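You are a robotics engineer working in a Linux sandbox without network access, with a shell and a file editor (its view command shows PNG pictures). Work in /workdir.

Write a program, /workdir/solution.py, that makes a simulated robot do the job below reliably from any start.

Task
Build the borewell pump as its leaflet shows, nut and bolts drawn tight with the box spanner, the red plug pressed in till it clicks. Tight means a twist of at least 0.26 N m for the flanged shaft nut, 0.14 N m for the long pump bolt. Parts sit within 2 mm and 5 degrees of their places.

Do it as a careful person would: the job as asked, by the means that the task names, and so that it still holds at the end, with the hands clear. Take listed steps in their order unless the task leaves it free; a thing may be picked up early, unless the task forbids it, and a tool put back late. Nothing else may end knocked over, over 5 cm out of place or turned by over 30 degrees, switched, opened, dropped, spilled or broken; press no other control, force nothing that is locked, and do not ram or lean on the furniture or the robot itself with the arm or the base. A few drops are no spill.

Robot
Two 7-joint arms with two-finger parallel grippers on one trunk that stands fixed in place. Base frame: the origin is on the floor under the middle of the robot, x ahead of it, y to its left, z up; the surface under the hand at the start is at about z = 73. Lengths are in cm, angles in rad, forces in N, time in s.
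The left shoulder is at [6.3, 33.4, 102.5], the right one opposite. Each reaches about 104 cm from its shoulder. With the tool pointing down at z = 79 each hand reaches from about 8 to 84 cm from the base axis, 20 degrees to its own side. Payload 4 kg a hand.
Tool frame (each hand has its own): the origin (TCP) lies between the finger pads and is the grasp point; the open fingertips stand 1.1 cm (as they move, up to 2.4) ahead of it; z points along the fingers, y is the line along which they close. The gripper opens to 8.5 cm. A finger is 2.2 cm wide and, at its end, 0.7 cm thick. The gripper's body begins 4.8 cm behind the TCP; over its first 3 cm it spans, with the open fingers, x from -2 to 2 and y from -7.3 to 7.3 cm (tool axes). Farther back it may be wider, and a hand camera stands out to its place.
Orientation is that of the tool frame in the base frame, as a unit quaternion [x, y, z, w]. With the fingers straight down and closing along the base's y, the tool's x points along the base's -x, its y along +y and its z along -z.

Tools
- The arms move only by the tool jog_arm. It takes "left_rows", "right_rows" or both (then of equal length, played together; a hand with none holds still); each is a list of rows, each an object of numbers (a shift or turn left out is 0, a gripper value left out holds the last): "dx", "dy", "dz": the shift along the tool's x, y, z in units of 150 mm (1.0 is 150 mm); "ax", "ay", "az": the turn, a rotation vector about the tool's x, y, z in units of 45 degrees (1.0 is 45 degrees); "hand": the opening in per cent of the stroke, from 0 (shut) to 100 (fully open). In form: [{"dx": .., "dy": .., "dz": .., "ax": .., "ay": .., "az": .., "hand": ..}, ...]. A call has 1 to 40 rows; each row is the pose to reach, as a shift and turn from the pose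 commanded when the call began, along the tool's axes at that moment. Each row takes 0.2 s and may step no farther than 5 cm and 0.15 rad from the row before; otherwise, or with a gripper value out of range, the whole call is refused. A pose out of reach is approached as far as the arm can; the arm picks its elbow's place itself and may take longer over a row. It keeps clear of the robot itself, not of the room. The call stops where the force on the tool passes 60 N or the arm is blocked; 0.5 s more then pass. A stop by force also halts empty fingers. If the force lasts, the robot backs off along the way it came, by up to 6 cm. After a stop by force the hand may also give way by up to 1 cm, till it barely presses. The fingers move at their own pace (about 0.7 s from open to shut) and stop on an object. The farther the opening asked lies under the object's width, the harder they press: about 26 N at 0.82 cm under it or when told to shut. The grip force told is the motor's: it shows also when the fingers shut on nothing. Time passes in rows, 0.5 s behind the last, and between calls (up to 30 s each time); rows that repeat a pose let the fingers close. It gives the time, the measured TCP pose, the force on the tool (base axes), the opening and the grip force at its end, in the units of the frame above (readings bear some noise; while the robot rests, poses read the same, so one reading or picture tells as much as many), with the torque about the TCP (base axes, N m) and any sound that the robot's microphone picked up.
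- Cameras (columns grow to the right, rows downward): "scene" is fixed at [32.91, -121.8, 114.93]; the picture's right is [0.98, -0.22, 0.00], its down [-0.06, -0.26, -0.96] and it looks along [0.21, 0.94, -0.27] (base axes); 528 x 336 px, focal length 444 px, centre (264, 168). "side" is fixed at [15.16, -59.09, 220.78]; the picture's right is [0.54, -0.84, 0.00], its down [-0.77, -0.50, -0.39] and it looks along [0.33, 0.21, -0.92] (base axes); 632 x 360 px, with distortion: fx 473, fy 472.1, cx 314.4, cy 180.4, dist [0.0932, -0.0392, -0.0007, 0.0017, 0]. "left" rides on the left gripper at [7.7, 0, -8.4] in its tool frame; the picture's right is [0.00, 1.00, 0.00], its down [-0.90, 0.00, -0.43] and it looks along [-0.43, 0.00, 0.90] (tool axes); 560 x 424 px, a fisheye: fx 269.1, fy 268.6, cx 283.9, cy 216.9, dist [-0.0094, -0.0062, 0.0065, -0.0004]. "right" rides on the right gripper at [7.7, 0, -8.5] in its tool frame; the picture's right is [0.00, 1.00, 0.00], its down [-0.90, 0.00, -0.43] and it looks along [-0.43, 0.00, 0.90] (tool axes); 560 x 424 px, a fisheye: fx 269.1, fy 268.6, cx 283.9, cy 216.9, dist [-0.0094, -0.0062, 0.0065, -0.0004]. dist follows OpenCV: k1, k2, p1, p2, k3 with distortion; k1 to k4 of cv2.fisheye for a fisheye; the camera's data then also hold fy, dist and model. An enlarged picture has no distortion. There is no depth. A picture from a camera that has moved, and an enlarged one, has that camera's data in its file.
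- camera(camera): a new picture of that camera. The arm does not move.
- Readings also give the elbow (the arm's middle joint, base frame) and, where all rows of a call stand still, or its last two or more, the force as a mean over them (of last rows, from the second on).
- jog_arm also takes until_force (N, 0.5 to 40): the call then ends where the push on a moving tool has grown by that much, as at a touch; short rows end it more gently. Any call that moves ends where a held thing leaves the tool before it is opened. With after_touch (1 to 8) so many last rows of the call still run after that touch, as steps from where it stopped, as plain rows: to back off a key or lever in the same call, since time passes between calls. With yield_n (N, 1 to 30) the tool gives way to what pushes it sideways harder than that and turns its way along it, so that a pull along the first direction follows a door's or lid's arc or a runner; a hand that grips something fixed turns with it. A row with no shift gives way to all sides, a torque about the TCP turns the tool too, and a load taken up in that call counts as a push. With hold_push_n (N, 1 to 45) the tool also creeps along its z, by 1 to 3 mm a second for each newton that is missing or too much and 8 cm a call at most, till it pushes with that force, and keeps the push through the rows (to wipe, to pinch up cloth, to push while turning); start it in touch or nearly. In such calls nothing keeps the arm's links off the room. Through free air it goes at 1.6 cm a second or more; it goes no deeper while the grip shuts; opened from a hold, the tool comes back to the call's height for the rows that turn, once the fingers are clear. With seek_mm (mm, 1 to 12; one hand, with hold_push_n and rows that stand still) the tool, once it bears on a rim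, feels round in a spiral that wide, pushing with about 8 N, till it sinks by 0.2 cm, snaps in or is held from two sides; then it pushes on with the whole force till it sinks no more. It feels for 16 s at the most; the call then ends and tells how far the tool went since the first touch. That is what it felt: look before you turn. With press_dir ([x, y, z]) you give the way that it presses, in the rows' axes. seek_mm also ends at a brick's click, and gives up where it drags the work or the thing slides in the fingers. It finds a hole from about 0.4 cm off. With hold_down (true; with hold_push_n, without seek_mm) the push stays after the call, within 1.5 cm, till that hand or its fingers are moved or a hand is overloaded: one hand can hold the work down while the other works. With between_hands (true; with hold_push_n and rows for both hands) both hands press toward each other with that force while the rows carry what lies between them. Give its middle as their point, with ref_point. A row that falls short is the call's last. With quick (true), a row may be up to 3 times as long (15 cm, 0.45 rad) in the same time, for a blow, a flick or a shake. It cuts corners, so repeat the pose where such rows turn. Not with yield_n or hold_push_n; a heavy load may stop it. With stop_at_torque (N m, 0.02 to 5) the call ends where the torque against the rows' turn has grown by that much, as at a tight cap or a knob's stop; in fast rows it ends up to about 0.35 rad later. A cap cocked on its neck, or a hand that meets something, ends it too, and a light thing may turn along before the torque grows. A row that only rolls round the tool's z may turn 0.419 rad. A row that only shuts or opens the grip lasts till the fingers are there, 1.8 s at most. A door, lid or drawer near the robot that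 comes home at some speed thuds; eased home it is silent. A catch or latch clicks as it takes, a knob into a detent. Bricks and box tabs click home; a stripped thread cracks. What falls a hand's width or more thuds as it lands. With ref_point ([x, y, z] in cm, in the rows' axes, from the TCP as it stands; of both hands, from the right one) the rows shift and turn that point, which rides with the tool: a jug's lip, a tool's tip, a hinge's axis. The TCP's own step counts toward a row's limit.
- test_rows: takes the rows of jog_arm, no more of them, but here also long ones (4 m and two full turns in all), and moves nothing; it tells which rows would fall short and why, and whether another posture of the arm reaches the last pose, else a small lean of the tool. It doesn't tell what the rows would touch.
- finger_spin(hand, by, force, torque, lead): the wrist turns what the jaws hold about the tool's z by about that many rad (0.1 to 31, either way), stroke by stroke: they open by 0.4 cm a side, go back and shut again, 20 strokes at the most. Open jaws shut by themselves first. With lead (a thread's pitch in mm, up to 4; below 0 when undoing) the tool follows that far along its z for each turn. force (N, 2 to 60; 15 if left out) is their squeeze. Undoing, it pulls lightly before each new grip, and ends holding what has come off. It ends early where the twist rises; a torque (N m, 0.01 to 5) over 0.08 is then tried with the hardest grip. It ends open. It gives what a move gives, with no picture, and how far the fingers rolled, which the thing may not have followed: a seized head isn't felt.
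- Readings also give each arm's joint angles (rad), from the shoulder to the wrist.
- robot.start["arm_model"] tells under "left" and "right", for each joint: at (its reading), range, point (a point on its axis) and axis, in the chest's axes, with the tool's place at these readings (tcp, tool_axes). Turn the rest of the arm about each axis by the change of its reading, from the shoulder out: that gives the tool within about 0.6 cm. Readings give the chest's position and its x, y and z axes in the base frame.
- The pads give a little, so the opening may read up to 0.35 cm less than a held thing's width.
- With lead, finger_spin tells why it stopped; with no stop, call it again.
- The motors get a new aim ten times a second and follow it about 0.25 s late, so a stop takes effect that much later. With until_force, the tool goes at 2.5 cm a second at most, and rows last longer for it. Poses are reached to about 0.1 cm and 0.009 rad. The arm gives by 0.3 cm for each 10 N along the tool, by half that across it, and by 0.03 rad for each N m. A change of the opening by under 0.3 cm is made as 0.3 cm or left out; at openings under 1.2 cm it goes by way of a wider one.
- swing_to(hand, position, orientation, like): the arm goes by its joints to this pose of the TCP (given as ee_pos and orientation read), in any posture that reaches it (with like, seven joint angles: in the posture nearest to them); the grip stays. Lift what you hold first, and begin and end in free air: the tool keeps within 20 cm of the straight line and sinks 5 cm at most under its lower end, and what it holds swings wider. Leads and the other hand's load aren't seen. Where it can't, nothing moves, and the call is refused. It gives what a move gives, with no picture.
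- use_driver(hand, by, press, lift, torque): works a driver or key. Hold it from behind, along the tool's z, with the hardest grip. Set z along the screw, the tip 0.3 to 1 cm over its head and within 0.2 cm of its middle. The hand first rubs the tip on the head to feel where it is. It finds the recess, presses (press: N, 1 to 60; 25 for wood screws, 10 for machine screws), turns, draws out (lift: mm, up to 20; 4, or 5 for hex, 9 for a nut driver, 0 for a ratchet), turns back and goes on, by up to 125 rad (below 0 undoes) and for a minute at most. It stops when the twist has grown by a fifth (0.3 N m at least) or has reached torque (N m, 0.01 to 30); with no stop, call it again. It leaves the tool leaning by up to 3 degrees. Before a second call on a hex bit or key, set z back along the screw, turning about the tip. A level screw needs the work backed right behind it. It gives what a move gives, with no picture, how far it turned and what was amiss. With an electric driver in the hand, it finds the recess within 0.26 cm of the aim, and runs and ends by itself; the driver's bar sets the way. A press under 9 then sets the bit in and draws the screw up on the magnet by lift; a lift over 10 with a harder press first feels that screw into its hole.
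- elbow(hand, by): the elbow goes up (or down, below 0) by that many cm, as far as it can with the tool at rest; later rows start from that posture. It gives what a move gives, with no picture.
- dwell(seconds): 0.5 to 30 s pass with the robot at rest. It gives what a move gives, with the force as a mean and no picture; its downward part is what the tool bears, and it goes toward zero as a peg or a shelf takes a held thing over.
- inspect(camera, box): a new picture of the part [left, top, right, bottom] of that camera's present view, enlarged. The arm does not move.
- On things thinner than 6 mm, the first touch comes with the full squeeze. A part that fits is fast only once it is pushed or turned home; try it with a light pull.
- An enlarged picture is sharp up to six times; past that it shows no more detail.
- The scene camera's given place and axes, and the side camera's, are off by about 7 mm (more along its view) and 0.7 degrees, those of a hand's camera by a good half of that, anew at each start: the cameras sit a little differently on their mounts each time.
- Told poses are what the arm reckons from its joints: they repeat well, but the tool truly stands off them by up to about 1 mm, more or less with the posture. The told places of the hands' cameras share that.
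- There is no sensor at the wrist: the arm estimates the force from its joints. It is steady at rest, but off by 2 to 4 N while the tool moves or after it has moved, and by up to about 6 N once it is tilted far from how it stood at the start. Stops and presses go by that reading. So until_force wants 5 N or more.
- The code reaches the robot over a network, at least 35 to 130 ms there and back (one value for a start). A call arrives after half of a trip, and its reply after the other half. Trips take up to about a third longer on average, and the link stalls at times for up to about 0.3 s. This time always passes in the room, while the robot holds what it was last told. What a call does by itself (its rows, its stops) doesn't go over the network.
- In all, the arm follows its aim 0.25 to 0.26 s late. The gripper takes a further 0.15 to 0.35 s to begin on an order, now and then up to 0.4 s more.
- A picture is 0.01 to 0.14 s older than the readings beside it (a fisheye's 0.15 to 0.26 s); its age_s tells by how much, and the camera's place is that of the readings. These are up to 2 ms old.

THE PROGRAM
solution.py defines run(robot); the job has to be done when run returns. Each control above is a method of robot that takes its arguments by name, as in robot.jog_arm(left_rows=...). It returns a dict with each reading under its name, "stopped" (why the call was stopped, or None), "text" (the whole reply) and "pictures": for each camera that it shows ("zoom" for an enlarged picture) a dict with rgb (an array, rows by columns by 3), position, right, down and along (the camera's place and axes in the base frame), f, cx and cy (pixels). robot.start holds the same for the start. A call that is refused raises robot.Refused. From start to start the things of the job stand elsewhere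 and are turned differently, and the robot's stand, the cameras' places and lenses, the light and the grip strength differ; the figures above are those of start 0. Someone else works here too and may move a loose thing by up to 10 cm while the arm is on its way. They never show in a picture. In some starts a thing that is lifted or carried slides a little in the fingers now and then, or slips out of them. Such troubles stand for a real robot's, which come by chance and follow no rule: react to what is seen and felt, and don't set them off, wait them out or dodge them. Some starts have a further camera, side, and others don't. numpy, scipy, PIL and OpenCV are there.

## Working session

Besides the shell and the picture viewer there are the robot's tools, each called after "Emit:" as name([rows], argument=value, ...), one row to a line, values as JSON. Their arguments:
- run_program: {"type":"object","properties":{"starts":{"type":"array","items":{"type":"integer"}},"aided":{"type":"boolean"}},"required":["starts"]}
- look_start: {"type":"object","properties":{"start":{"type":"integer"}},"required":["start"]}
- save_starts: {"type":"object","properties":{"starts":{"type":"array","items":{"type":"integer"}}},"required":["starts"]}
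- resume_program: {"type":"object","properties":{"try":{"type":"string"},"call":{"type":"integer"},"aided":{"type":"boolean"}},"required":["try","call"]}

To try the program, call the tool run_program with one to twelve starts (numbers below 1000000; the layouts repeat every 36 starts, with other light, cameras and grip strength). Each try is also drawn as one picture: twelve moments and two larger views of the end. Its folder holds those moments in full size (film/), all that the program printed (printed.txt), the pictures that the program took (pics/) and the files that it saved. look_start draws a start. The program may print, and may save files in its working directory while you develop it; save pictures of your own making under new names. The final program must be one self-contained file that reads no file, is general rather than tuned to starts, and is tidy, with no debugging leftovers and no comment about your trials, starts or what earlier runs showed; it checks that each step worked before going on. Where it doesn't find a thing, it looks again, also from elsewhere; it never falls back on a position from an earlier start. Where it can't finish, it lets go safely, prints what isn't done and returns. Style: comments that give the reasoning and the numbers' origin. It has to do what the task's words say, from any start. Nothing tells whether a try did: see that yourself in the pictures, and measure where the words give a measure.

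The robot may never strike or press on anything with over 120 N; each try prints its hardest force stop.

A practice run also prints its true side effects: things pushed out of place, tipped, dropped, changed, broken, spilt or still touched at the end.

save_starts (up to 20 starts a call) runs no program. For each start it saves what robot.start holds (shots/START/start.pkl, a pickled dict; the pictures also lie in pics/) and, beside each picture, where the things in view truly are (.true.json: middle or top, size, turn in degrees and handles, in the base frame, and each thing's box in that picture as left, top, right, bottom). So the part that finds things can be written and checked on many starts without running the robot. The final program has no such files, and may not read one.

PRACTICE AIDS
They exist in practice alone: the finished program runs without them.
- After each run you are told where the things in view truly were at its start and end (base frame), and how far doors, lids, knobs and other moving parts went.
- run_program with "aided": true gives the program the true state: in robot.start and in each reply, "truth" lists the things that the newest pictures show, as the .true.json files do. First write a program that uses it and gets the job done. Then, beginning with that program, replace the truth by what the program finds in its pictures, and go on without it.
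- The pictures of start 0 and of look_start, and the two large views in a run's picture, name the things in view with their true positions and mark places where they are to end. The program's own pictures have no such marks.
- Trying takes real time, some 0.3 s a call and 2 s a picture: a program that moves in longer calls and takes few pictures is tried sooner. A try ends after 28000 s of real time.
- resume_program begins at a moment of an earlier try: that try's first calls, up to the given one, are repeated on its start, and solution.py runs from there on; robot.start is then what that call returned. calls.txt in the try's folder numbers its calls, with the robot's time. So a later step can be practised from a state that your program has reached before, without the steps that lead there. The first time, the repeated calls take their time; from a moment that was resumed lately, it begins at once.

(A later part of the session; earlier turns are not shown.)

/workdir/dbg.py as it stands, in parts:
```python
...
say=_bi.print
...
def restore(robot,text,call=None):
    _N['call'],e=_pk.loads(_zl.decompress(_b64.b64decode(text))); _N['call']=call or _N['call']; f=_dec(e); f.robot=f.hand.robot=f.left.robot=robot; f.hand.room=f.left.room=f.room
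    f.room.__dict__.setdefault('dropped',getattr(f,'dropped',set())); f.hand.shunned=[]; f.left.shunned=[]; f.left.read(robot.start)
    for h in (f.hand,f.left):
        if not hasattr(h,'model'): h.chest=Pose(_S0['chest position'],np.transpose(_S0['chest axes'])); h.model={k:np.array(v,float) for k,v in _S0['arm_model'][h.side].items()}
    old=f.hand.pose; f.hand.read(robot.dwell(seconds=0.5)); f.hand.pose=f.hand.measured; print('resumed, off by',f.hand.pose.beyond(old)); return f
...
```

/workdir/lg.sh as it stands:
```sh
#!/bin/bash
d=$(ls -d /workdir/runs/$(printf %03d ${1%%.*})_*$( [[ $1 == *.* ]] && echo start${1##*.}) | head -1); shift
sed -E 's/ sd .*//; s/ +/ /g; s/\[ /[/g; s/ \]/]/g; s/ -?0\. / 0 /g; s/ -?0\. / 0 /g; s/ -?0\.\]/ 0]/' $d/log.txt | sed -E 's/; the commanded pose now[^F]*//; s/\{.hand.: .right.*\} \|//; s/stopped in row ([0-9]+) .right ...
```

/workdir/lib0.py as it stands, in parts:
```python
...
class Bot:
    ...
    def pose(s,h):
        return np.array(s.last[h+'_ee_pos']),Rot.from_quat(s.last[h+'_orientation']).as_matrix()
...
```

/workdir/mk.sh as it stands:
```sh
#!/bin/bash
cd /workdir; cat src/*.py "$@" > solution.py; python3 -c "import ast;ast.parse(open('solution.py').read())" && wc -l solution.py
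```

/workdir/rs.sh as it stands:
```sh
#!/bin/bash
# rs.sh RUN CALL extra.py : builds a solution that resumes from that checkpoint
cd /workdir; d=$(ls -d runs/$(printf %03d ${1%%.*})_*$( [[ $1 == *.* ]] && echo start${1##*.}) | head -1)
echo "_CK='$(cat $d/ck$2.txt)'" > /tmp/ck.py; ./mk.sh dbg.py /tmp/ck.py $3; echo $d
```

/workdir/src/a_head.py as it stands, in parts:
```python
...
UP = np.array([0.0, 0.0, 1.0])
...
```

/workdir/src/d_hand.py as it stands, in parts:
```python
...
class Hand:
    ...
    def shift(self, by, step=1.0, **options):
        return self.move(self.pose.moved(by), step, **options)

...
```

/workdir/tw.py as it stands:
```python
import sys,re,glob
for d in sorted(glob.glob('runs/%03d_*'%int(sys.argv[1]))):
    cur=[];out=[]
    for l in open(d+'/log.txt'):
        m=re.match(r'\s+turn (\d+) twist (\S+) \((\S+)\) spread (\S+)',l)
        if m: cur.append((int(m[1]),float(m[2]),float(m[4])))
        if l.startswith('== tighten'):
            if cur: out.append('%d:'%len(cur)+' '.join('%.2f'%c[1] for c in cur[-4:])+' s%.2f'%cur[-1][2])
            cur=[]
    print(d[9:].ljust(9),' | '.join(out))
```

Emit:
run_program(starts=[36,37,38,39,40,41,42,43,44,45,46,47])

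```text
start 36: the program ran to its end; ended at 2184 s after 894 calls; force stops 0; side effects: none; picture: runs/063_start36/film.png
truly, at the start (base frame, cm): fibre thrust washer middle [63.7, -3.8, 74.7], turned -90.0 degrees; black stage impeller middle [40.2, -0.5, 74.0], turned -94.0 degrees; cream diffuser bowl middle [57.6, -49.4, 74.2], turned 7.0 degrees; black stage impeller middle [38.3, -24.7, 74.0], turned 118.0 degrees; cream diffuser bowl middle [39.7, -43.2, 74.2], turned 95.0 degrees; black stage impeller middle [42.0, -15.7, 74.0], turned 62.0 degrees; cream diffuser bowl middle [49.1, -42.6, 74.2], turned 105.0 degrees; black stage impeller middle [47.3, -4.3, 74.0], turned -80.0 degrees; cream diffuser bowl middle [74.3, -61.6, 74.2], turned 61.0 degrees; bronze shaft sleeve middle [79.2, 6.7, 73.6], turned 149.0 degrees; grey valve body middle [70.8, -27.1, 74.9], turned 45.0 degrees; blue valve poppet middle [53.1, 9.6, 74.3], turned 50.0 degrees; brass discharge head middle [67.9, -44.1, 75.1], turned 58.0 degrees; flanged shaft nut middle [63.7, -8.5, 74.7], turned -90.0 degrees; long pump bolt middle [71.8, 4.5, 81.7], turned -90.0 degrees; long pump bolt middle [72.2, 0.4, 81.7], turned -90.0 degrees
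truly, at the end (base frame, cm): fibre thrust washer middle [57.5, -25.0, 77.4], turned -13.0 degrees; black stage impeller middle [57.5, -25.0, 82.6], turned -154.0 degrees; cream diffuser bowl middle [57.6, -25.0, 82.8], turned 32.0 degrees; black stage impeller middle [57.5, -25.0, 78.6], turned 151.0 degrees; cream diffuser bowl middle [57.5, -25.0, 78.8], turned 119.0 degrees; black stage impeller middle [57.5, -25.0, 80.6], turned 26.0 degrees; cream diffuser bowl middle [57.6, -25.0, 80.8], turned 136.0 degrees; black stage impeller middle [57.5, -25.0, 84.6], turned -95.0 degrees; cream diffuser bowl middle [57.5, -25.0, 84.8], turned 91.0 degrees; bronze shaft sleeve middle [57.6, -25.0, 86.2], turned 70.0 degrees; grey valve body middle [57.5, -25.0, 87.5], turned 51.0 degrees; blue valve poppet middle [57.5, -25.0, 89.6], turned 13.0 degrees; brass discharge head middle [57.5, -25.0, 91.1], turned 90.0 degrees; flanged shaft nut middle [57.5, -25.0, 87.3], turned -130.0 degrees; long pump bolt middle [57.5, -29.0, 84.2], turned 175.0 degrees; long pump bolt middle [57.5, -21.0, 84.2], turned 137.0 degrees
The pump is built.

start 37: the program ran to its end; ended at 2229 s after 882 calls; force stops 0; side effects: none; picture: runs/063_start37/film.png
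truly, at the start (base frame, cm): fibre thrust washer middle [63.7, -3.8, 74.7], turned -90.0 degrees; black stage impeller middle [62.4, 17.0, 74.0], turned -159.0 degrees; cream diffuser bowl middle [27.4, -40.9, 74.2], turned 4.0 degrees; black stage impeller middle [43.0, -9.8, 74.0], turned -70.0 degrees; cream diffuser bowl middle [48.9, -43.2, 74.2], turned 106.0 degrees; black stage impeller middle [76.7, 13.9, 74.0], turned 173.0 degrees; cream diffuser bowl middle [49.9, -59.3, 74.2], turned 94.0 degrees; black stage impeller middle [71.7, -16.7, 74.0], turned -166.0 degrees; cream diffuser bowl middle [36.2, -22.0, 74.2], turned 8.0 degrees; bronze shaft sleeve middle [51.9, -6.9, 73.6], turned 97.0 degrees; grey valve body middle [64.0, -52.4, 74.9], turned 87.0 degrees; blue valve poppet middle [64.4, 7.4, 74.3], turned -5.0 degrees; brass discharge head middle [80.3, -55.9, 75.1], turned -167.0 degrees; flanged shaft nut middle [63.7, -8.5, 74.7], turned -90.0 degrees; long pump bolt middle [71.8, 4.5, 81.7], turned -90.0 degrees; long pump bolt middle [72.2, 0.4, 81.7], turned -90.0 degrees
truly, at the end (base frame, cm): fibre thrust washer middle [57.5, -25.0, 77.4], turned -80.0 degrees; black stage impeller middle [57.5, -25.0, 82.6], turned 148.0 degrees; cream diffuser bowl middle [57.5, -25.0, 78.8], turned 18.0 degrees; black stage impeller middle [57.5, -25.0, 78.6], turned -91.0 degrees; cream diffuser bowl middle [57.5, -25.0, 82.8], turned 126.0 degrees; black stage impeller middle [57.5, -25.0, 84.6], turned -153.0 degrees; cream diffuser bowl middle [57.5, -25.0, 84.8], turned 135.0 degrees; black stage impeller middle [57.5, -25.0, 80.6], turned -149.0 degrees; cream diffuser bowl middle [57.5, -25.0, 80.8], turned -3.0 degrees; bronze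 shaft sleeve middle [57.5, -25.0, 86.2], turned 76.0 degrees; grey valve body middle [57.4, -25.0, 87.5], turned 112.0 degrees; blue valve poppet middle [57.4, -25.0, 89.6], turned -10.0 degrees; brass discharge head middle [57.5, -25.0, 91.1], turned -90.0 degrees; flanged shaft nut middle [57.5, -25.0, 87.3], turned -118.0 degrees; long pump bolt middle [57.5, -29.0, 84.2], turned -107.0 degrees; long pump bolt middle [57.5, -21.0, 84.2], turned 138.0 degrees
The pump is built.

start 38: the program ran to its end; ended at 1977 s after 733 calls; force stops 0; side effects: none; picture: runs/063_start38/film.png
truly, at the start (base frame, cm): fibre thrust washer middle [63.7, -3.8, 74.7], turned -90.0 degrees; black stage impeller middle [57.6, 9.5, 74.0], turned 60.0 degrees; cream diffuser bowl middle [42.5, -41.7, 74.2], turned 17.0 degrees; black stage impeller middle [40.9, -12.5, 74.0], turned -172.0 degrees; cream diffuser bowl middle [39.6, -59.2, 74.2], turned 112.0 degrees; black stage impeller middle [71.8, -21.4, 74.0], turned 130.0 degrees; cream diffuser bowl middle [47.4, -22.6, 74.2], turned -100.0 degrees; black stage impeller middle [49.6, -9.5, 74.0], turned -99.0 degrees; cream diffuser bowl middle [64.0, -37.4, 74.2], turned 87.0 degrees; bronze shaft sleeve middle [89.0, 3.1, 73.6], turned 133.0 degrees; grey valve body middle [53.6, -39.9, 74.9], turned 72.0 degrees; blue valve poppet middle [47.0, 13.7, 74.3], turned 34.0 degrees; brass discharge head middle [47.9, -70.6, 75.1], turned -33.0 degrees; flanged shaft nut middle [63.7, -8.5, 74.7], turned -90.0 degrees; long pump bolt middle [71.8, 4.5, 81.7], turned -90.0 degrees; long pump bolt middle [72.2, 0.4, 81.7], turned -90.0 degrees
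truly, at the end (base frame, cm): fibre thrust washer middle [57.6, -24.9, 77.4], turned -79.0 degrees; black stage impeller middle [57.5, -25.0, 84.6], turned 28.0 degrees; cream diffuser bowl middle [57.5, -25.0, 78.8], turned 37.0 degrees; black stage impeller middle [57.5, -25.0, 78.6], turned 147.0 degrees; cream diffuser bowl middle [57.5, -25.0, 82.8], turned 158.0 degrees; black stage impeller middle [57.5, -25.0, 82.6], turned 147.0 degrees; cream diffuser bowl middle [57.5, -25.0, 80.8], turned -89.0 degrees; black stage impeller middle [57.5, -25.0, 80.6], turned -91.0 degrees; cream diffuser bowl middle [57.5, -25.0, 84.8], turned 102.0 degrees; bronze shaft sleeve middle [57.5, -25.0, 86.2], turned 11.0 degrees; grey valve body middle [57.4, -24.9, 87.5], turned 87.0 degrees; blue valve poppet middle [57.5, -25.0, 89.6], turned -7.0 degrees; brass discharge head middle [57.5, -25.0, 91.1], turned -90.0 degrees; flanged shaft nut middle [57.5, -25.0, 87.3], turned -115.0 degrees; long pump bolt middle [57.5, -29.0, 84.2], turned -169.0 degrees; long pump bolt middle [57.5, -21.0, 84.2], turned 169.0 degrees
The pump is built.

start 39: the program ran to its end; ended at 1919 s after 731 calls; force stops 0; side effects: none; picture: runs/063_start39/film.png
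truly, at the start (base frame, cm): fibre thrust washer middle [63.7, -8.8, 74.7], turned -90.0 degrees; black stage impeller middle [39.5, -33.9, 74.0], turned -161.0 degrees; cream diffuser bowl middle [33.8, -52.5, 74.2], turned 55.0 degrees; black stage impeller middle [45.3, 8.7, 74.0], turned -6.0 degrees; cream diffuser bowl middle [62.9, -46.7, 74.2], turned -102.0 degrees; black stage impeller middle [48.0, -25.3, 74.0], turned -23.0 degrees; cream diffuser bowl middle [42.9, -42.8, 74.2], turned -33.0 degrees; black stage impeller middle [53.3, -5.1, 74.0], turned 174.0 degrees; cream diffuser bowl middle [47.0, -65.4, 74.2], turned -49.0 degrees; bronze shaft sleeve middle [52.2, -15.2, 73.6], turned -99.0 degrees; grey valve body middle [70.0, -35.1, 74.9], turned -175.0 degrees; blue valve poppet middle [70.8, -24.1, 74.3], turned -152.0 degrees; brass discharge head middle [62.3, -72.6, 75.1], turned -27.0 degrees; flanged shaft nut middle [63.7, -13.5, 74.7], turned -90.0 degrees; long pump bolt middle [71.8, -0.5, 81.7], turned -90.0 degrees; long pump bolt middle [72.2, -4.6, 81.7], turned -90.0 degrees
truly, at the end (base frame, cm): fibre thrust washer middle [57.5, -30.0, 77.4], turned -84.0 degrees; black stage impeller middle [57.5, -30.0, 78.6], turned 148.0 degrees; cream diffuser bowl middle [57.5, -30.0, 78.8], turned 96.0 degrees; black stage impeller middle [57.5, -30.0, 84.6], turned -95.0 degrees; cream diffuser bowl middle [57.5, -30.0, 84.8], turned -67.0 degrees; black stage impeller middle [57.5, -30.0, 80.6], turned -33.0 degrees; cream diffuser bowl middle [57.5, -30.0, 80.8], turned -13.0 degrees; black stage impeller middle [57.5, -30.0, 82.6], turned 146.0 degrees; cream diffuser bowl middle [57.5, -30.0, 82.8], turned -10.0 degrees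; bronze shaft sleeve middle [57.5, -30.1, 86.2], turned -113.0 degrees; grey valve body middle [57.5, -30.0, 87.5], turned -170.0 degrees; blue valve poppet middle [57.5, -29.9, 89.6], turned -156.0 degrees; brass discharge head middle [57.5, -30.0, 91.1], turned 90.0 degrees; flanged shaft nut middle [57.5, -30.0, 87.3], turned -129.0 degrees; long pump bolt middle [57.5, -34.0, 84.2], turned -159.0 degrees; long pump bolt middle [57.5, -26.0, 84.2], turned 126.0 degrees
The pump is built.

start 40: the program ran to its end; ended at 1843 s after 695 calls; force stops 0; side effects: none; picture: runs/063_start40/film.png
truly, at the start (base frame, cm): fibre thrust washer middle [68.7, -8.8, 74.7], turned -90.0 degrees; black stage impeller middle [67.0, 3.2, 74.0], turned 8.0 degrees; cream diffuser bowl middle [47.4, -57.8, 74.2], turned 60.0 degrees; black stage impeller middle [58.7, 11.5, 74.0], turned 17.0 degrees; cream diffuser bowl middle [46.1, -74.6, 74.2], turned -132.0 degrees; black stage impeller middle [72.8, -40.5, 74.0], turned 0.0 degrees; cream diffuser bowl middle [44.2, -36.1, 74.2], turned 10.0 degrees; black stage impeller middle [51.3, -28.0, 74.0], turned 104.0 degrees; cream diffuser bowl middle [83.8, -61.2, 74.2], turned 82.0 degrees; bronze shaft sleeve middle [71.2, -20.0, 73.6], turned 14.0 degrees; grey valve body middle [51.2, -45.3, 74.9], turned -166.0 degrees; blue valve poppet middle [57.1, 0.9, 74.3], turned 69.0 degrees; brass discharge head middle [68.7, -61.8, 75.1], turned 88.0 degrees; flanged shaft nut middle [68.7, -13.5, 74.7], turned -90.0 degrees; long pump bolt middle [76.8, -0.5, 81.7], turned -90.0 degrees; long pump bolt middle [77.2, -4.6, 81.7], turned -90.0 degrees
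truly, at the end (base frame, cm): fibre thrust washer middle [62.5, -30.0, 77.4], turned -76.0 degrees; black stage impeller middle [62.5, -30.0, 84.6], turned -38.0 degrees; cream diffuser bowl middle [62.5, -30.1, 80.8], turned 95.0 degrees; black stage impeller middle [62.5, -30.0, 82.6], turned -34.0 degrees; cream diffuser bowl middle [62.5, -30.1, 82.8], turned -81.0 degrees; black stage impeller middle [62.5, -30.0, 80.6], turned 27.0 degrees; cream diffuser bowl middle [62.5, -30.0, 78.8], turned 15.0 degrees; black stage impeller middle [62.5, -30.0, 78.6], turned 88.0 degrees; cream diffuser bowl middle [62.5, -30.1, 84.8], turned 128.0 degrees; bronze shaft sleeve middle [62.5, -30.0, 86.2], turned -31.0 degrees; grey valve body middle [62.5, -30.1, 87.5], turned -145.0 degrees; blue valve poppet middle [62.5, -30.1, 89.6], turned 42.0 degrees; brass discharge head middle [62.5, -30.0, 91.1], turned 90.0 degrees; flanged shaft nut middle [62.5, -30.0, 87.3], turned -132.0 degrees; long pump bolt middle [62.5, -34.0, 84.2], turned -130.0 degrees; long pump bolt middle [62.5, -26.0, 84.2], turned 97.0 degrees
The pump is built.

start 41: the program ran to its end; ended at 1835 s after 682 calls; force stops 0; side effects: none; picture: runs/063_start41/film.png
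truly, at the start (base frame, cm): fibre thrust washer middle [63.7, -3.8, 74.7], turned -90.0 degrees; black stage impeller middle [50.6, -35.6, 74.0], turned 2.0 degrees; cream diffuser bowl middle [52.7, -6.8, 74.2], turned -50.0 degrees; black stage impeller middle [37.9, -24.9, 74.0], turned -93.0 degrees; cream diffuser bowl middle [32.4, -52.3, 74.2], turned -169.0 degrees; black stage impeller middle [73.4, -27.2, 74.0], turned 81.0 degrees; cream diffuser bowl middle [69.0, -15.8, 74.2], turned -98.0 degrees; black stage impeller middle [68.7, 14.0, 74.0], turned -31.0 degrees; cream diffuser bowl middle [52.5, -42.8, 74.2], turned 4.0 degrees; bronze shaft sleeve middle [56.9, 7.9, 73.6], turned 0.0 degrees; grey valve body middle [65.7, -33.3, 74.9], turned -176.0 degrees; blue valve poppet middle [54.5, 18.4, 74.3], turned -108.0 degrees; brass discharge head middle [77.0, -55.0, 75.1], turned 7.0 degrees; flanged shaft nut middle [63.9, -9.8, 74.4], turned -86.0 degrees; long pump bolt middle [71.8, 4.5, 81.7], turned -90.0 degrees; long pump bolt middle [72.2, 0.4, 81.7], turned -90.0 degrees
truly, at the end (base frame, cm): fibre thrust washer middle [57.5, -25.0, 77.4], turned -81.0 degrees; black stage impeller middle [57.5, -25.0, 80.6], turned -29.0 degrees; cream diffuser bowl middle [57.6, -25.0, 82.8], turned -70.0 degrees; black stage impeller middle [57.5, -25.0, 78.6], turned -91.0 degrees; cream diffuser bowl middle [57.5, -25.0, 78.8], turned -124.0 degrees; black stage impeller middle [57.5, -25.0, 82.6], turned 89.0 degrees; cream diffuser bowl middle [57.6, -25.0, 84.8], turned -103.0 degrees; black stage impeller middle [57.5, -25.0, 84.6], turned 28.0 degrees; cream diffuser bowl middle [57.5, -25.0, 80.8], turned 25.0 degrees; bronze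 shaft sleeve middle [57.5, -25.0, 86.2], turned -36.0 degrees; grey valve body middle [57.5, -25.0, 87.5], turned -164.0 degrees; blue valve poppet middle [57.5, -25.0, 89.6], turned -147.0 degrees; brass discharge head middle [57.5, -25.0, 91.1], turned 90.0 degrees; flanged shaft nut middle [57.5, -25.0, 87.3], turned -119.0 degrees; long pump bolt middle [57.5, -29.0, 84.2], turned 179.0 degrees; long pump bolt middle [57.5, -21.0, 84.2], turned 174.0 degrees
The pump is built.

start 42: the program ran to its end; ended at 1739 s after 643 calls; force stops 0; side effects: none; picture: runs/063_start42/film.png
truly, at the start (base frame, cm): fibre thrust washer middle [63.7, -3.8, 74.7], turned -90.0 degrees; black stage impeller middle [27.8, 7.5, 74.0], turned -58.0 degrees; cream diffuser bowl middle [41.7, -53.5, 74.2], turned -93.0 degrees; black stage impeller middle [44.0, 9.2, 74.0], turned -111.0 degrees; cream diffuser bowl middle [45.1, -31.6, 74.2], turned -76.0 degrees; black stage impeller middle [48.8, -13.6, 74.0], turned 147.0 degrees; cream diffuser bowl middle [55.0, -45.7, 74.2], turned -165.0 degrees; black stage impeller middle [73.5, -20.7, 74.0], turned -113.0 degrees; cream diffuser bowl middle [65.3, -47.8, 74.2], turned 53.0 degrees; bronze shaft sleeve middle [53.8, 1.8, 73.6], turned 59.0 degrees; grey valve body middle [30.2, -35.6, 74.9], turned -3.0 degrees; blue valve poppet middle [62.4, 13.8, 74.3], turned -52.0 degrees; brass discharge head middle [69.0, -62.8, 75.1], turned -118.0 degrees; flanged shaft nut middle [63.7, -8.5, 74.7], turned -90.0 degrees; long pump bolt middle [71.8, 4.5, 81.7], turned -90.0 degrees; long pump bolt middle [72.2, 0.4, 81.7], turned -90.0 degrees
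truly, at the end (base frame, cm): fibre thrust washer middle [57.4, -25.0, 77.4], turned -80.0 degrees; black stage impeller middle [57.5, -25.0, 78.6], turned -91.0 degrees; cream diffuser bowl middle [57.5, -25.0, 80.8], turned -53.0 degrees; black stage impeller middle [57.5, -25.0, 82.6], turned -154.0 degrees; cream diffuser bowl middle [57.5, -25.0, 78.8], turned -71.0 degrees; black stage impeller middle [57.5, -25.0, 80.6], turned 151.0 degrees; cream diffuser bowl middle [57.5, -25.0, 82.8], turned -140.0 degrees; black stage impeller middle [57.5, -25.0, 84.6], turned -94.0 degrees; cream diffuser bowl middle [57.5, -25.0, 84.8], turned 78.0 degrees; bronze shaft sleeve middle [57.5, -25.0, 86.2], turned 26.0 degrees; grey valve body middle [57.5, -25.0, 87.5], turned -17.0 degrees; blue valve poppet middle [57.4, -25.0, 89.6], turned -82.0 degrees; brass discharge head middle [57.5, -25.0, 91.1], turned -90.0 degrees; flanged shaft nut middle [57.5, -25.0, 87.3], turned -116.0 degrees; long pump bolt middle [57.5, -29.0, 84.2], turned -167.0 degrees; long pump bolt middle [57.5, -21.0, 84.2], turned 173.0 degrees
The pump is built.

start 43: the program ran to its end; ended at 1838 s after 731 calls; force stops 0; side effects: none; picture: runs/063_start43/film.png
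truly, at the start (base frame, cm): fibre thrust washer middle [63.7, -3.8, 74.7], turned -90.0 degrees; black stage impeller middle [64.7, 12.1, 74.0], turned 105.0 degrees; cream diffuser bowl middle [60.8, -40.7, 74.2], turned -102.0 degrees; black stage impeller middle [66.9, -17.1, 74.0], turned 158.0 degrees; cream diffuser bowl middle [70.9, -27.2, 74.2], turned 176.0 degrees; black stage impeller middle [51.8, -38.5, 74.0], turned 42.0 degrees; cream diffuser bowl middle [69.4, -40.6, 74.2], turned -176.0 degrees; black stage impeller middle [41.2, -29.0, 74.0], turned -38.0 degrees; cream diffuser bowl middle [51.0, -62.2, 74.2], turned 0.0 degrees; bronze shaft sleeve middle [46.5, -4.6, 73.6], turned 11.0 degrees; grey valve body middle [73.4, -61.7, 74.9], turned -15.0 degrees; blue valve poppet middle [41.8, 3.2, 74.3], turned 63.0 degrees; brass discharge head middle [49.5, -49.7, 75.1], turned -76.0 degrees; flanged shaft nut middle [63.6, -8.4, 74.7], turned -95.0 degrees; long pump bolt middle [71.8, 4.5, 81.7], turned -90.0 degrees; long pump bolt middle [72.2, 0.4, 81.7], turned -90.0 degrees
truly, at the end (base frame, cm): fibre thrust washer middle [57.5, -25.0, 77.4], turned -91.0 degrees; black stage impeller middle [57.5, -25.0, 84.6], turned 148.0 degrees; cream diffuser bowl middle [57.5, -25.0, 80.8], turned -77.0 degrees; black stage impeller middle [57.5, -25.0, 82.6], turned 149.0 degrees; cream diffuser bowl middle [57.5, -25.1, 84.8], turned -159.0 degrees; black stage impeller middle [57.5, -25.0, 80.6], turned 30.0 degrees; cream diffuser bowl middle [57.5, -25.0, 82.8], turned -162.0 degrees; black stage impeller middle [57.5, -25.0, 78.6], turned -29.0 degrees; cream diffuser bowl middle [57.5, -25.0, 78.8], turned 40.0 degrees;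 bronze shaft sleeve middle [57.5, -25.0, 86.2], turned -18.0 degrees; grey valve body middle [57.5, -25.1, 87.5], turned 15.0 degrees; blue valve poppet middle [57.4, -25.0, 89.6], turned 22.0 degrees; brass discharge head middle [57.5, -25.0, 91.1], turned -90.0 degrees; flanged shaft nut middle [57.5, -25.0, 87.3], turned -125.0 degrees; long pump bolt middle [57.5, -29.0, 84.2], turned -120.0 degrees; long pump bolt middle [57.5, -21.0, 84.2], turned 125.0 degrees
The pump is built.

start 44: the program ran to its end; ended at 2352 s after 925 calls; force stops 0; side effects: none; picture: runs/063_start44/film.png
truly, at the start (base frame, cm): fibre thrust washer middle [63.7, -3.8, 74.7], turned -90.0 degrees; black stage impeller middle [63.7, 14.0, 74.0], turned -69.0 degrees; cream diffuser bowl middle [46.0, -34.0, 74.2], turned -108.0 degrees; black stage impeller middle [37.8, -10.1, 74.0], turned -110.0 degrees; cream diffuser bowl middle [40.4, -56.4, 74.2], turned -66.0 degrees; black stage impeller middle [55.1, -39.7, 74.0], turned 100.0 degrees; cream diffuser bowl middle [51.7, -10.2, 74.2], turned -86.0 degrees; black stage impeller middle [66.1, -17.2, 74.0], turned -82.0 degrees; cream diffuser bowl middle [49.5, -53.8, 74.2], turned -170.0 degrees; bronze shaft sleeve middle [40.7, 11.3, 73.6], turned 83.0 degrees; grey valve body middle [43.2, -66.6, 74.9], turned 78.0 degrees; blue valve poppet middle [84.2, -0.4, 74.3], turned 173.0 degrees; brass discharge head middle [67.6, -47.9, 75.1], turned 27.0 degrees; flanged shaft nut middle [63.7, -8.5, 74.7], turned -90.0 degrees; long pump bolt middle [71.8, 4.5, 81.7], turned -90.0 degrees; long pump bolt middle [72.2, 0.4, 81.7], turned -90.0 degrees
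truly, at the end (base frame, cm): fibre thrust washer middle [57.5, -24.9, 77.4], turned -80.0 degrees; black stage impeller middle [57.5, -25.0, 84.6], turned 90.0 degrees; cream diffuser bowl middle [57.5, -24.9, 78.8], turned -97.0 degrees; black stage impeller middle [57.5, -25.0, 78.6], turned -151.0 degrees; cream diffuser bowl middle [57.5, -25.0, 80.8], turned 10.0 degrees; black stage impeller middle [57.5, -25.0, 80.6], turned 91.0 degrees; cream diffuser bowl middle [57.5, -25.0, 84.8], turned -96.0 degrees; black stage impeller middle [57.5, -25.0, 82.6], turned 30.0 degrees; cream diffuser bowl middle [57.5, -25.0, 82.8], turned -135.0 degrees; bronze shaft sleeve middle [57.5, -25.0, 86.2], turned -71.0 degrees; grey valve body middle [57.5, -24.9, 87.5], turned 129.0 degrees; blue valve poppet middle [57.4, -24.9, 89.6], turned 83.0 degrees; brass discharge head middle [57.5, -25.0, 91.1], turned 90.0 degrees; flanged shaft nut middle [57.5, -25.0, 87.3], turned -113.0 degrees; long pump bolt middle [57.5, -29.0, 84.2], turned -168.0 degrees; long pump bolt middle [57.5, -21.0, 84.2], turned 170.0 degrees
The pump is built.

start 45: the program ran to its end; ended at 2315 s after 882 calls; force stops 0; side effects: none; picture: runs/063_start45/film.png
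truly, at the start (base frame, cm): fibre thrust washer middle [63.7, -3.8, 74.7], turned -90.0 degrees; black stage impeller middle [81.2, 0.0, 74.0], turned 10.0 degrees; cream diffuser bowl middle [41.8, -26.2, 74.2], turned 97.0 degrees; black stage impeller middle [38.8, 7.2, 74.0], turned 37.0 degrees; cream diffuser bowl middle [63.7, -64.1, 74.2], turned 110.0 degrees; black stage impeller middle [65.6, -36.0, 74.0], turned 122.0 degrees; cream diffuser bowl middle [69.2, -20.8, 74.2], turned 101.0 degrees; black stage impeller middle [53.9, 5.9, 74.0], turned -9.0 degrees; cream diffuser bowl middle [46.3, -50.5, 74.2], turned -45.0 degrees; bronze shaft sleeve middle [45.5, 1.2, 73.6], turned 94.0 degrees; grey valve body middle [55.9, -39.7, 74.9], turned 88.0 degrees; blue valve poppet middle [77.5, 10.9, 74.3], turned 61.0 degrees; brass discharge head middle [69.1, -47.4, 75.1], turned -21.0 degrees; flanged shaft nut middle [63.7, -8.5, 74.7], turned -90.0 degrees; long pump bolt middle [71.8, 4.5, 81.7], turned -90.0 degrees; long pump bolt middle [72.2, 0.4, 81.7], turned -90.0 degrees
truly, at the end (base frame, cm): fibre thrust washer middle [57.5, -25.0, 77.4], turned -80.0 degrees; black stage impeller middle [57.5, -25.0, 84.6], turned -94.0 degrees; cream diffuser bowl middle [57.5, -25.0, 78.8], turned 98.0 degrees; black stage impeller middle [57.5, -25.0, 78.6], turned -31.0 degrees; cream diffuser bowl middle [57.5, -25.1, 84.8], turned 146.0 degrees; black stage impeller middle [57.5, -25.0, 80.6], turned 150.0 degrees; cream diffuser bowl middle [57.5, -25.0, 82.8], turned 82.0 degrees; black stage impeller middle [57.5, -25.0, 82.6], turned -31.0 degrees; cream diffuser bowl middle [57.5, -25.0, 80.8], turned -15.0 degrees; bronze shaft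 sleeve middle [57.5, -25.0, 86.2], turned 59.0 degrees; grey valve body middle [57.5, -25.0, 87.5], turned 108.0 degrees; blue valve poppet middle [57.6, -25.0, 89.6], turned -179.0 degrees; brass discharge head middle [57.5, -25.0, 91.1], turned 90.0 degrees; flanged shaft nut middle [57.5, -25.0, 87.3], turned -109.0 degrees; long pump bolt middle [57.5, -29.0, 84.2], turned -127.0 degrees; long pump bolt middle [57.5, -21.0, 84.2], turned -147.0 degrees
The pump is built.

start 46: the program ran to its end; ended at 1698 s after 657 calls; force stops 0; side effects: none; picture: runs/063_start46/film.png
truly, at the start (base frame, cm): fibre thrust washer middle [63.7, -3.8, 74.7], turned -95.0 degrees; black stage impeller middle [43.8, -7.7, 74.0], turned -25.0 degrees; cream diffuser bowl middle [51.5, -37.3, 74.2], turned -25.0 degrees; black stage impeller middle [50.3, -15.8, 74.0], turned -147.0 degrees; cream diffuser bowl middle [54.0, -53.3, 74.2], turned -98.0 degrees; black stage impeller middle [69.9, -17.3, 74.0], turned 77.0 degrees; cream diffuser bowl middle [61.1, -42.0, 74.2], turned -164.0 degrees; black stage impeller middle [69.1, -28.7, 74.0], turned 4.0 degrees; cream diffuser bowl middle [38.2, -37.8, 74.2], turned -158.0 degrees; bronze shaft sleeve middle [53.6, -9.4, 73.6], turned -41.0 degrees; grey valve body middle [36.1, -23.7, 74.9], turned -64.0 degrees; blue valve poppet middle [63.3, 9.1, 74.3], turned -106.0 degrees; brass discharge head middle [44.4, -65.6, 75.1], turned 72.0 degrees; flanged shaft nut middle [63.7, -8.5, 74.7], turned -90.0 degrees; long pump bolt middle [71.8, 4.5, 81.7], turned -90.0 degrees; long pump bolt middle [72.2, 0.4, 81.7], turned -90.0 degrees
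truly, at the end (base frame, cm): fibre thrust washer middle [57.5, -25.0, 77.4], turned -80.0 degrees; black stage impeller middle [57.5, -25.0, 78.6], turned -31.0 degrees; cream diffuser bowl middle [57.5, -25.0, 80.8], turned -1.0 degrees; black stage impeller middle [57.5, -25.0, 80.6], turned -152.0 degrees; cream diffuser bowl middle [57.4, -25.0, 82.8], turned -68.0 degrees; black stage impeller middle [57.5, -25.0, 84.6], turned 88.0 degrees; cream diffuser bowl middle [57.4, -25.0, 84.8], turned -145.0 degrees; black stage impeller middle [57.5, -25.0, 82.6], turned 25.0 degrees; cream diffuser bowl middle [57.5, -25.0, 78.8], turned -143.0 degrees; bronze shaft sleeve middle [57.5, -25.0, 86.2], turned -45.0 degrees; grey valve body middle [57.5, -25.0, 87.5], turned -74.0 degrees; blue valve poppet middle [57.5, -25.0, 89.6], turned -106.0 degrees; brass discharge head middle [57.5, -25.0, 91.1], turned 90.0 degrees; flanged shaft nut middle [57.5, -25.0, 87.3], turned -127.0 degrees; long pump bolt middle [57.5, -29.0, 84.2], turned 166.0 degrees; long pump bolt middle [57.5, -21.0, 84.2], turned 132.0 degrees
The pump is built.

start 47: the program ran to its end; ended at 2583 s after 1038 calls; force stops 0; side effects: none; picture: runs/063_start47/film.png
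truly, at the start (base frame, cm): fibre thrust washer middle [63.7, -3.8, 74.7], turned -90.0 degrees; black stage impeller middle [63.0, 10.7, 74.0], turned -70.0 degrees; cream diffuser bowl middle [58.8, -36.6, 74.2], turned 176.0 degrees; black stage impeller middle [30.8, 1.5, 74.0], turned 109.0 degrees; cream diffuser bowl middle [67.6, -33.9, 74.2], turned 147.0 degrees; black stage impeller middle [31.4, -23.8, 74.0], turned -104.0 degrees; cream diffuser bowl middle [40.3, -47.6, 74.2], turned 71.0 degrees; black stage impeller middle [51.7, -3.7, 74.0], turned 105.0 degrees; cream diffuser bowl middle [54.3, -53.6, 74.2], turned 19.0 degrees; grey valve body middle [68.9, -17.1, 74.9], turned 90.0 degrees; blue valve poppet middle [63.0, 18.0, 74.3], turned -8.0 degrees; brass discharge head middle [57.9, -71.0, 75.1], turned -13.0 degrees; flanged shaft nut middle [63.7, -8.5, 74.7], turned -90.0 degrees; long pump bolt middle [71.8, 4.5, 81.7], turned -90.0 degrees; long pump bolt middle [72.2, 0.4, 81.7], turned -90.0 degrees; red dust plug middle [49.4, -35.1, 73.9], turned -129.0 degrees
truly, at the end (base frame, cm): fibre thrust washer middle [57.5, -25.0, 77.4], turned -76.0 degrees; black stage impeller middle [57.5, -25.0, 84.6], turned -92.0 degrees; cream diffuser bowl middle [57.5, -25.0, 82.8], turned -174.0 degrees; black stage impeller middle [57.5, -25.0, 80.6], turned 89.0 degrees; cream diffuser bowl middle [57.5, -25.0, 84.8], turned 167.0 degrees; black stage impeller middle [57.5, -25.0, 78.6], turned -150.0 degrees; cream diffuser bowl middle [57.5, -25.0, 78.8], turned 101.0 degrees; black stage impeller middle [57.5, -25.0, 82.6], turned 89.0 degrees; cream diffuser bowl middle [57.5, -25.0, 80.8], turned 49.0 degrees; grey valve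 body middle [57.5, -25.0, 87.5], turned 86.0 degrees; blue valve poppet middle [57.5, -25.0, 89.6], turned -43.0 degrees; brass discharge head middle [57.5, -25.0, 91.1], turned 90.0 degrees; flanged shaft nut middle [57.5, -25.0, 87.3], turned -116.0 degrees; long pump bolt middle [57.5, -29.0, 84.2], turned 166.0 degrees; long pump bolt middle [57.5, -21.0, 84.2], turned 132.0 degrees; red dust plug middle [57.5, -25.0, 93.4], turned -120.0 degrees
The pump is built.
```

```bash
cd /workdir && cat > ev.sh <<'E'
#!/bin/bash
# ev.sh RUN : events per start
for d in $(ls -dv /workdir/runs/$(printf %03d $1)_*); do l=$d/log.txt
echo "- ${d##*start}: stock $(grep -c ' stock' $l) short[$(awk '$1=="short" && $2>0.25{printf "%s ",$2}' $l)] nosink $(awk '$1=="sunk" && $2<0.33' $l | wc -l) $(grep -E "^SLIP|^AGAIN|missed|^   push |fish|turn (left|right)|Stopped|Traceback" $l | sed -E 's/ keeps slipping.*//; s/ +/ /g; s/ lean .*//; s/\[.*//; s/SLIP the/SLIP/; s/ tilt//' | tr '\n' ';' | cut -c1-400)"; done
E
chmod +x ev.sh; ./ev.sh 63; python3 tw.py 63 | sed -E 's/:[^|]* ([0-9.]+ s)/:\1/g'; cat > ends.py <<'E'
import sys,glob,cv2,numpy as np
ds=sorted(glob.glob('runs/%03d_*'%int(sys.argv[1])),key=lambda d:int(d.split('start')[1]))
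ims=[]
for d in ds:
    im=cv2.imread(d+'/film.png')[600:1000,:634]; im=cv2.resize(im[100:360,40:440],(320,208),interpolation=cv2.INTER_AREA)
    f=sorted(glob.glob(d+'/film/*'))[-1]; im=cv2.imread(f); h,w=im.shape[:2]; im=cv2.resize(im[int(h*.2):int(h*.92),int(w*.05):int(w*.7)],(320,224),interpolation=cv2.INTER_AREA)
    cv2.putText(im,d.split('start')[1],(4,16),0,0.6,(0,255,255),2); ims.append(im)
while len(ims)%4: ims.append(0*ims[0])
cv2.imwrite('v/a.png',np.vstack([np.hstack(ims[i:i+4]) for i in range(0,len(ims),4)]))
E
python3 ends.py 63
```

```text
- 36: stock 2 short[2.76 3.99 2.81 2.80 3.05 2.77 ] nosink 0 SLIP impeller; turn right impeller 180 -> 90; turn right impeller 90 -> 0; turn left sleeve 0 -> 0;AGAIN Traceback (most recent call last):;
- 37: stock 4 short[] nosink 0 SLIP spanner;SLIP plug; turn right plug 180 -> 90; turn right plug 90 -> 0;
- 38: stock 3 short[2.60 2.68 ] nosink 0  missed 4.96 ; turn left sleeve 0 -> 0;
- 39: stock 2 short[2.70 2.63 2.70 2.64 2.64 2.68 2.70 ] nosink 0  missed 3.61 ;AGAIN Traceback (most recent call last):;
- 40: stock 1 short[] nosink 0 
- 41: stock 1 short[] nosink 0 SLIP spanner;SLIP valve body;SLIP valve body;
- 42: stock 1 short[2.74 2.73 2.73 ] nosink 0 
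- 43: stock 2 short[2.72 2.73 ] nosink 0 SLIP bowl;
- 44: stock 4 short[2.67 2.73 ] nosink 0 SLIP sleeve;SLIP valve body; turn left poppet 0 -> 0;SLIP head;SLIP head;
- 45: stock 2 short[2.59 ] nosink 0 SLIP impeller; turn right poppet 0 -> 0; push left impeller ; fish impeller ; turn left impeller 0 -> 0;
- 46: stock 1 short[2.68 ] nosink 0 
- 47: stock 5 short[2.27 2.87 2.81 3.46 ] nosink 2  fish sleeve ; turn left sleeve 0 -> 0;SLIP sleeve;SLIP spanner; turn right spanner 86 -> 0; turn right spanner 90 -> 90; turn right spanner 90 -> 0;SLIP spanner; turn right spanner 90 -> 0;
start36   12:0.95 s0.13 | 3:0.66 s0.07 | 36:0.72 s0.13
start37   10:0.74 s0.08 | 12:0.65 s0.12 | 17:0.95 s0.08
start38   8:0.92 s0.08 | 11:0.87 s0.08 | 13:0.69 s0.08
start39   9:0.69 s0.11 | 8:0.57 s0.05 | 14:0.64 s0.05
start40   11:0.78 s0.08 | 7:0.75 s0.08 | 39:1.25 s0.12
start41   8:0.79 s0.08 | 9:0.77 s0.08 | 26:0.88 s0.08
start42   8:1.14 s0.05 | 6:0.62 s0.05 | 21:0.89 s0.05
start43   9:0.84 s0.08 | 6:0.64 s0.12 | 37:0.91 s0.16
start44   7:0.80 s0.08 | 7:0.65 s0.08 | 21:0.60 s0.08
start45   7:0.68 s0.08 | 7:0.58 s0.16 | 34:1.00 s0.20
start46   13:0.92 s0.07 | 14:1.00 s0.07 | 20:0.60 s0.07
start47   8:0.77 s0.12 | 8:0.74 s0.07 | 26:0.85 s0.07
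```

```bash
cd /workdir && for s in 39 42 43; do echo "--- $s"; W=130 ./lg.sh 63.$s . 900 | grep -vE "force|TEST|swung|wound" | grep -B3 -E "short [23]\." | grep -vE "^--" | cut -c1-90 | tail -30; done
```

```text
--- 39
== tighten the nut at call 406 t 989
 #410 held SPANNER 0.75 d [-0.12 -0.02 0.03 -0.2 0.6 0.4]
 #412 sight HOLE 0.79 d [-0.1 -0.04 0.05 0 0 0]
 short 2.70 [2.6 -3.2 -1.3]
 #420 held SPANNER 0.76 d [-0.11 0.01 0.03 0.08 0.86 -0.15]
 #422 sight HOLE 0.78 d [-0.11 -0.04 0.05 0 0 0]
 short 2.63 [1.2 -3. -0.1]
 #430 held SPANNER 0.78 d [-0.2 0 0.04 -0.03 1.41 -0.19]
 #432 sight HOLE 0.78 d [-0.1 -0.05 0.05 0 0 0]
 short 2.70 [2.3 -3.1 -0.9]
 #440 held SPANNER 0.78 d [-0.25 0.01 0.05 0.07 1.93 0.42]
 #442 sight HOLE 0.79 d [-0.13 -0.04 0.04 0 0 0]
 short 2.64 [2.1 -2.5 -0.8]
 #450 held SPANNER 0.78 d [-0.18 -0.01 0.03 -0.09 1.43 -1.53]
 #452 sight HOLE 0.80 d [-0.11 -0.07 0.04 0 0 0]
 short 2.64 [1.8 -2.6 -1.1]
 OFF [-0.212 0.156 -0.551 -0.002 0.004 0.002] [0.084 0.998 -0.688 1.072 0.852 1.011 2.334]
 #679 held SPANNER 0.75 d [-0.03 0 0.03 -0.08 0.17 -0.23]
 #681 sight HOLE 0.76 d [-0.1 -0.04 0.06 0 0 0]
 short 2.68 [0.7 -1.3 -3.]
 #689 held SPANNER 0.76 d [-0.18 -0.04 0.03 -0.25 1.39 -1.16]
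 #691 sight HOLE 0.75 d [-0.1 -0.03 0.06 0 0 0]
 short 2.70 [0.4 -2.9 -1.4]
--- 42
== tighten the nut at call 343 t 862
 #347 held SPANNER 0.73 d [0. -0.06 0.03 -0.25 -0.43 -0.73]
 #349 sight HOLE 0.76 d [-0.12 -0.06 0.04 0 0 0]
 short 2.74 [-0.1 1. -3.5]
 #357 held SPANNER 0.74 d [-0.01 0.04 0 0.23 0.11 0]
 #359 sight HOLE 0.75 d [-0.1 -0.04 0.05 0 0 0]
 short 2.73 [-0.5 1.4 -2.3]
 #367 held SPANNER 0.73 d [0. 0.01 -0.02 0.08 0.12 0.13]
 #369 sight HOLE 0.71 d [-0.1 -0.04 0.05 0 0 0]
 short 2.73 [-0.3 0.4 -1.9]
--- 43
== tighten the nut at call 410 t 956
 #414 held SPANNER 0.76 d [-0.03 0.02 -0.03 0.17 0.19 0.54]
 #416 sight HOLE 0.68 d [-0.02 -0.08 0.06 0 0 0]
 short 2.72 [-0.9 -1. 2.]
== tighten the second bolt at call 685 t 1751
 #689 held SPANNER 0.74 d [0.06 -0.03 -0.03 -0.2 0 0.35]
 #691 sight HOLE 0.67 d [-0.02 -0.07 0.06 0 0 0]
 short 2.73 [0.5 -1. 1.]
```

View /workdir/v/a.png

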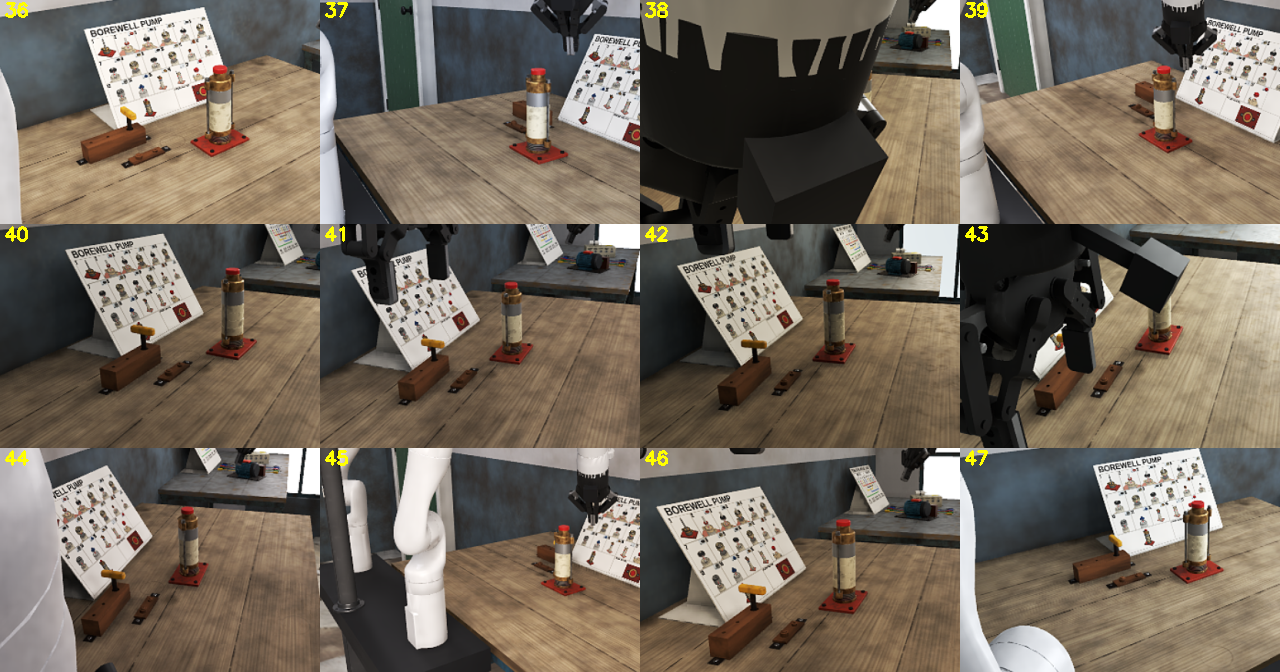

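```bash
cd /workdir && W=260 ./lg.sh 63.39 . 900 | grep -A12 "== tighten the nut" | cut -c1-200; awk '$1>=411 && $1<=420' runs/063_start39/joints.txt | cut -c1-75; echo; W=260 ./lg.sh 63.39 . 900 | grep -A8 -B1 "^AGAIN" | tail -4 | cut -c1-150;  W=260 ./lg.sh 63.39 . 900 | grep -B6 "== spanner back after the nut" | cut -c1-150; echo; W=260 ./lg.sh 63.40 . 900 | grep -B5 "== spanner back after the nut" | cut -c1-150
```

```text
== tighten the nut at call 406 t 989
 #410 held SPANNER 0.75 d [-0.12 -0.02 0.03 -0.2 0.6 0.4]
 #412 sight HOLE 0.79 d [-0.1 -0.04 0.05 0 0 0]
 #416 t1006 jog_arm {'until_force': 10} | STOP r6 force F [2.6, -3.2, -1.3] T [0.38, 0.0, 0.16] w 1.6
 short 2.70 [2.6 -3.2 -1.3]
 #420 held SPANNER 0.76 d [-0.11 0.01 0.03 0.08 0.86 -0.15]
 #422 sight HOLE 0.78 d [-0.11 -0.04 0.05 0 0 0]
 #426 t1021 jog_arm {'until_force': 10} | STOP r6 force F [1.2, -3.0, -0.1] T [0.29, 0.04, 0.1] w 1.6
 short 2.63 [1.2 -3. -0.1]
 #430 held SPANNER 0.78 d [-0.2 0 0.04 -0.03 1.41 -0.19]
 #432 sight HOLE 0.78 d [-0.1 -0.05 0.05 0 0 0]
 #436 t1036 jog_arm {'until_force': 10} | STOP r6 force F [2.3, -3.1, -0.9] T [0.25, 0.1, 0.14] w 1.6
 short 2.70 [2.3 -3.1 -0.9]
413 right jog_arm 4 70.040 -11.040 87.410 -0.001 0.953 0.002 0.302 0.145 0.
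414 right jog_arm 22 71.490 -10.960 86.000 0.000 0.976 0.002 0.220 0.063 0.
415 right jog_arm 1 71.480 -10.980 86.010 0.000 0.975 0.003 0.221 0.063 0.9
416 right jog_arm 11 71.510 -10.990 85.630 -0.001 0.975 0.003 0.222 0.066 0
418 right jog_arm 9 73.670 -10.910 87.480 0.003 0.976 -0.001 0.219 0.073 0.

 raise Trouble('the spanner does not go back into the rack')
<run_path>.Trouble: the spanner does not go back into the rack
 the spanner does not go back into the rack [71.46 -11.02 85.38]
 #462 held SPANNER 0.79 d [-0.08 0 0.03 -0.03 0.62 -0.04]
 raise Trouble('the spanner does not go back into the rack')
<run_path>.Trouble: the spanner does not go back into the rack
 the spanner does not go back into the rack [71.46 -11.02 85.38]
 #462 held SPANNER 0.79 d [-0.08 0 0.03 -0.03 0.62 -0.04]
 #464 sight HOLE 0.78 d [-0.12 -0.07 0.04 0 0 0]
 short 0.04 [2. -3.2 -1.5]
== spanner back after the nut at call 469 t 1085

 turn 21 twist 0.78 (0.67) spread 0.08
== tighten the nut at call 371 t 923
 #375 held SPANNER 0.73 d [0.05 -0.06 0.01 -0.36 0.04 0.15]
 #377 sight HOLE 0.74 d [0.04 0.05 0.08 0 0 0]
 short 0.03 [1.3 -1.8 -1.8]
== spanner back after the nut at call 382 t 942
```

```bash
cd /workdir && cat > ex16.py <<'E'

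@guarded
def run(robot):
    f=restore(robot,_CK,415); hand=f.hand
    z0=hand.pose.p.copy(); say(hand.force,hand.torque)
    def rep(t): say(t,(hand.pose.p-z0).round(2),(hand.measured.p-z0).round(2),hand.force,hand.torque,hand.width)
    for k in range(6):
        hand.shift(-0.15*UP); rep('down')
        if hand.force[2]>12: break
    for d in ([0.1,0,0],[-0.2,0,0],[0.1,0.1,0],[0,-0.2,0],[0,0.1,0]):
        hand.shift(np.array(d,float)); rep('side')
E
./rs.sh 63.39 406 ex16.py
```

```text
2324 solution.py
runs/063_start39
```

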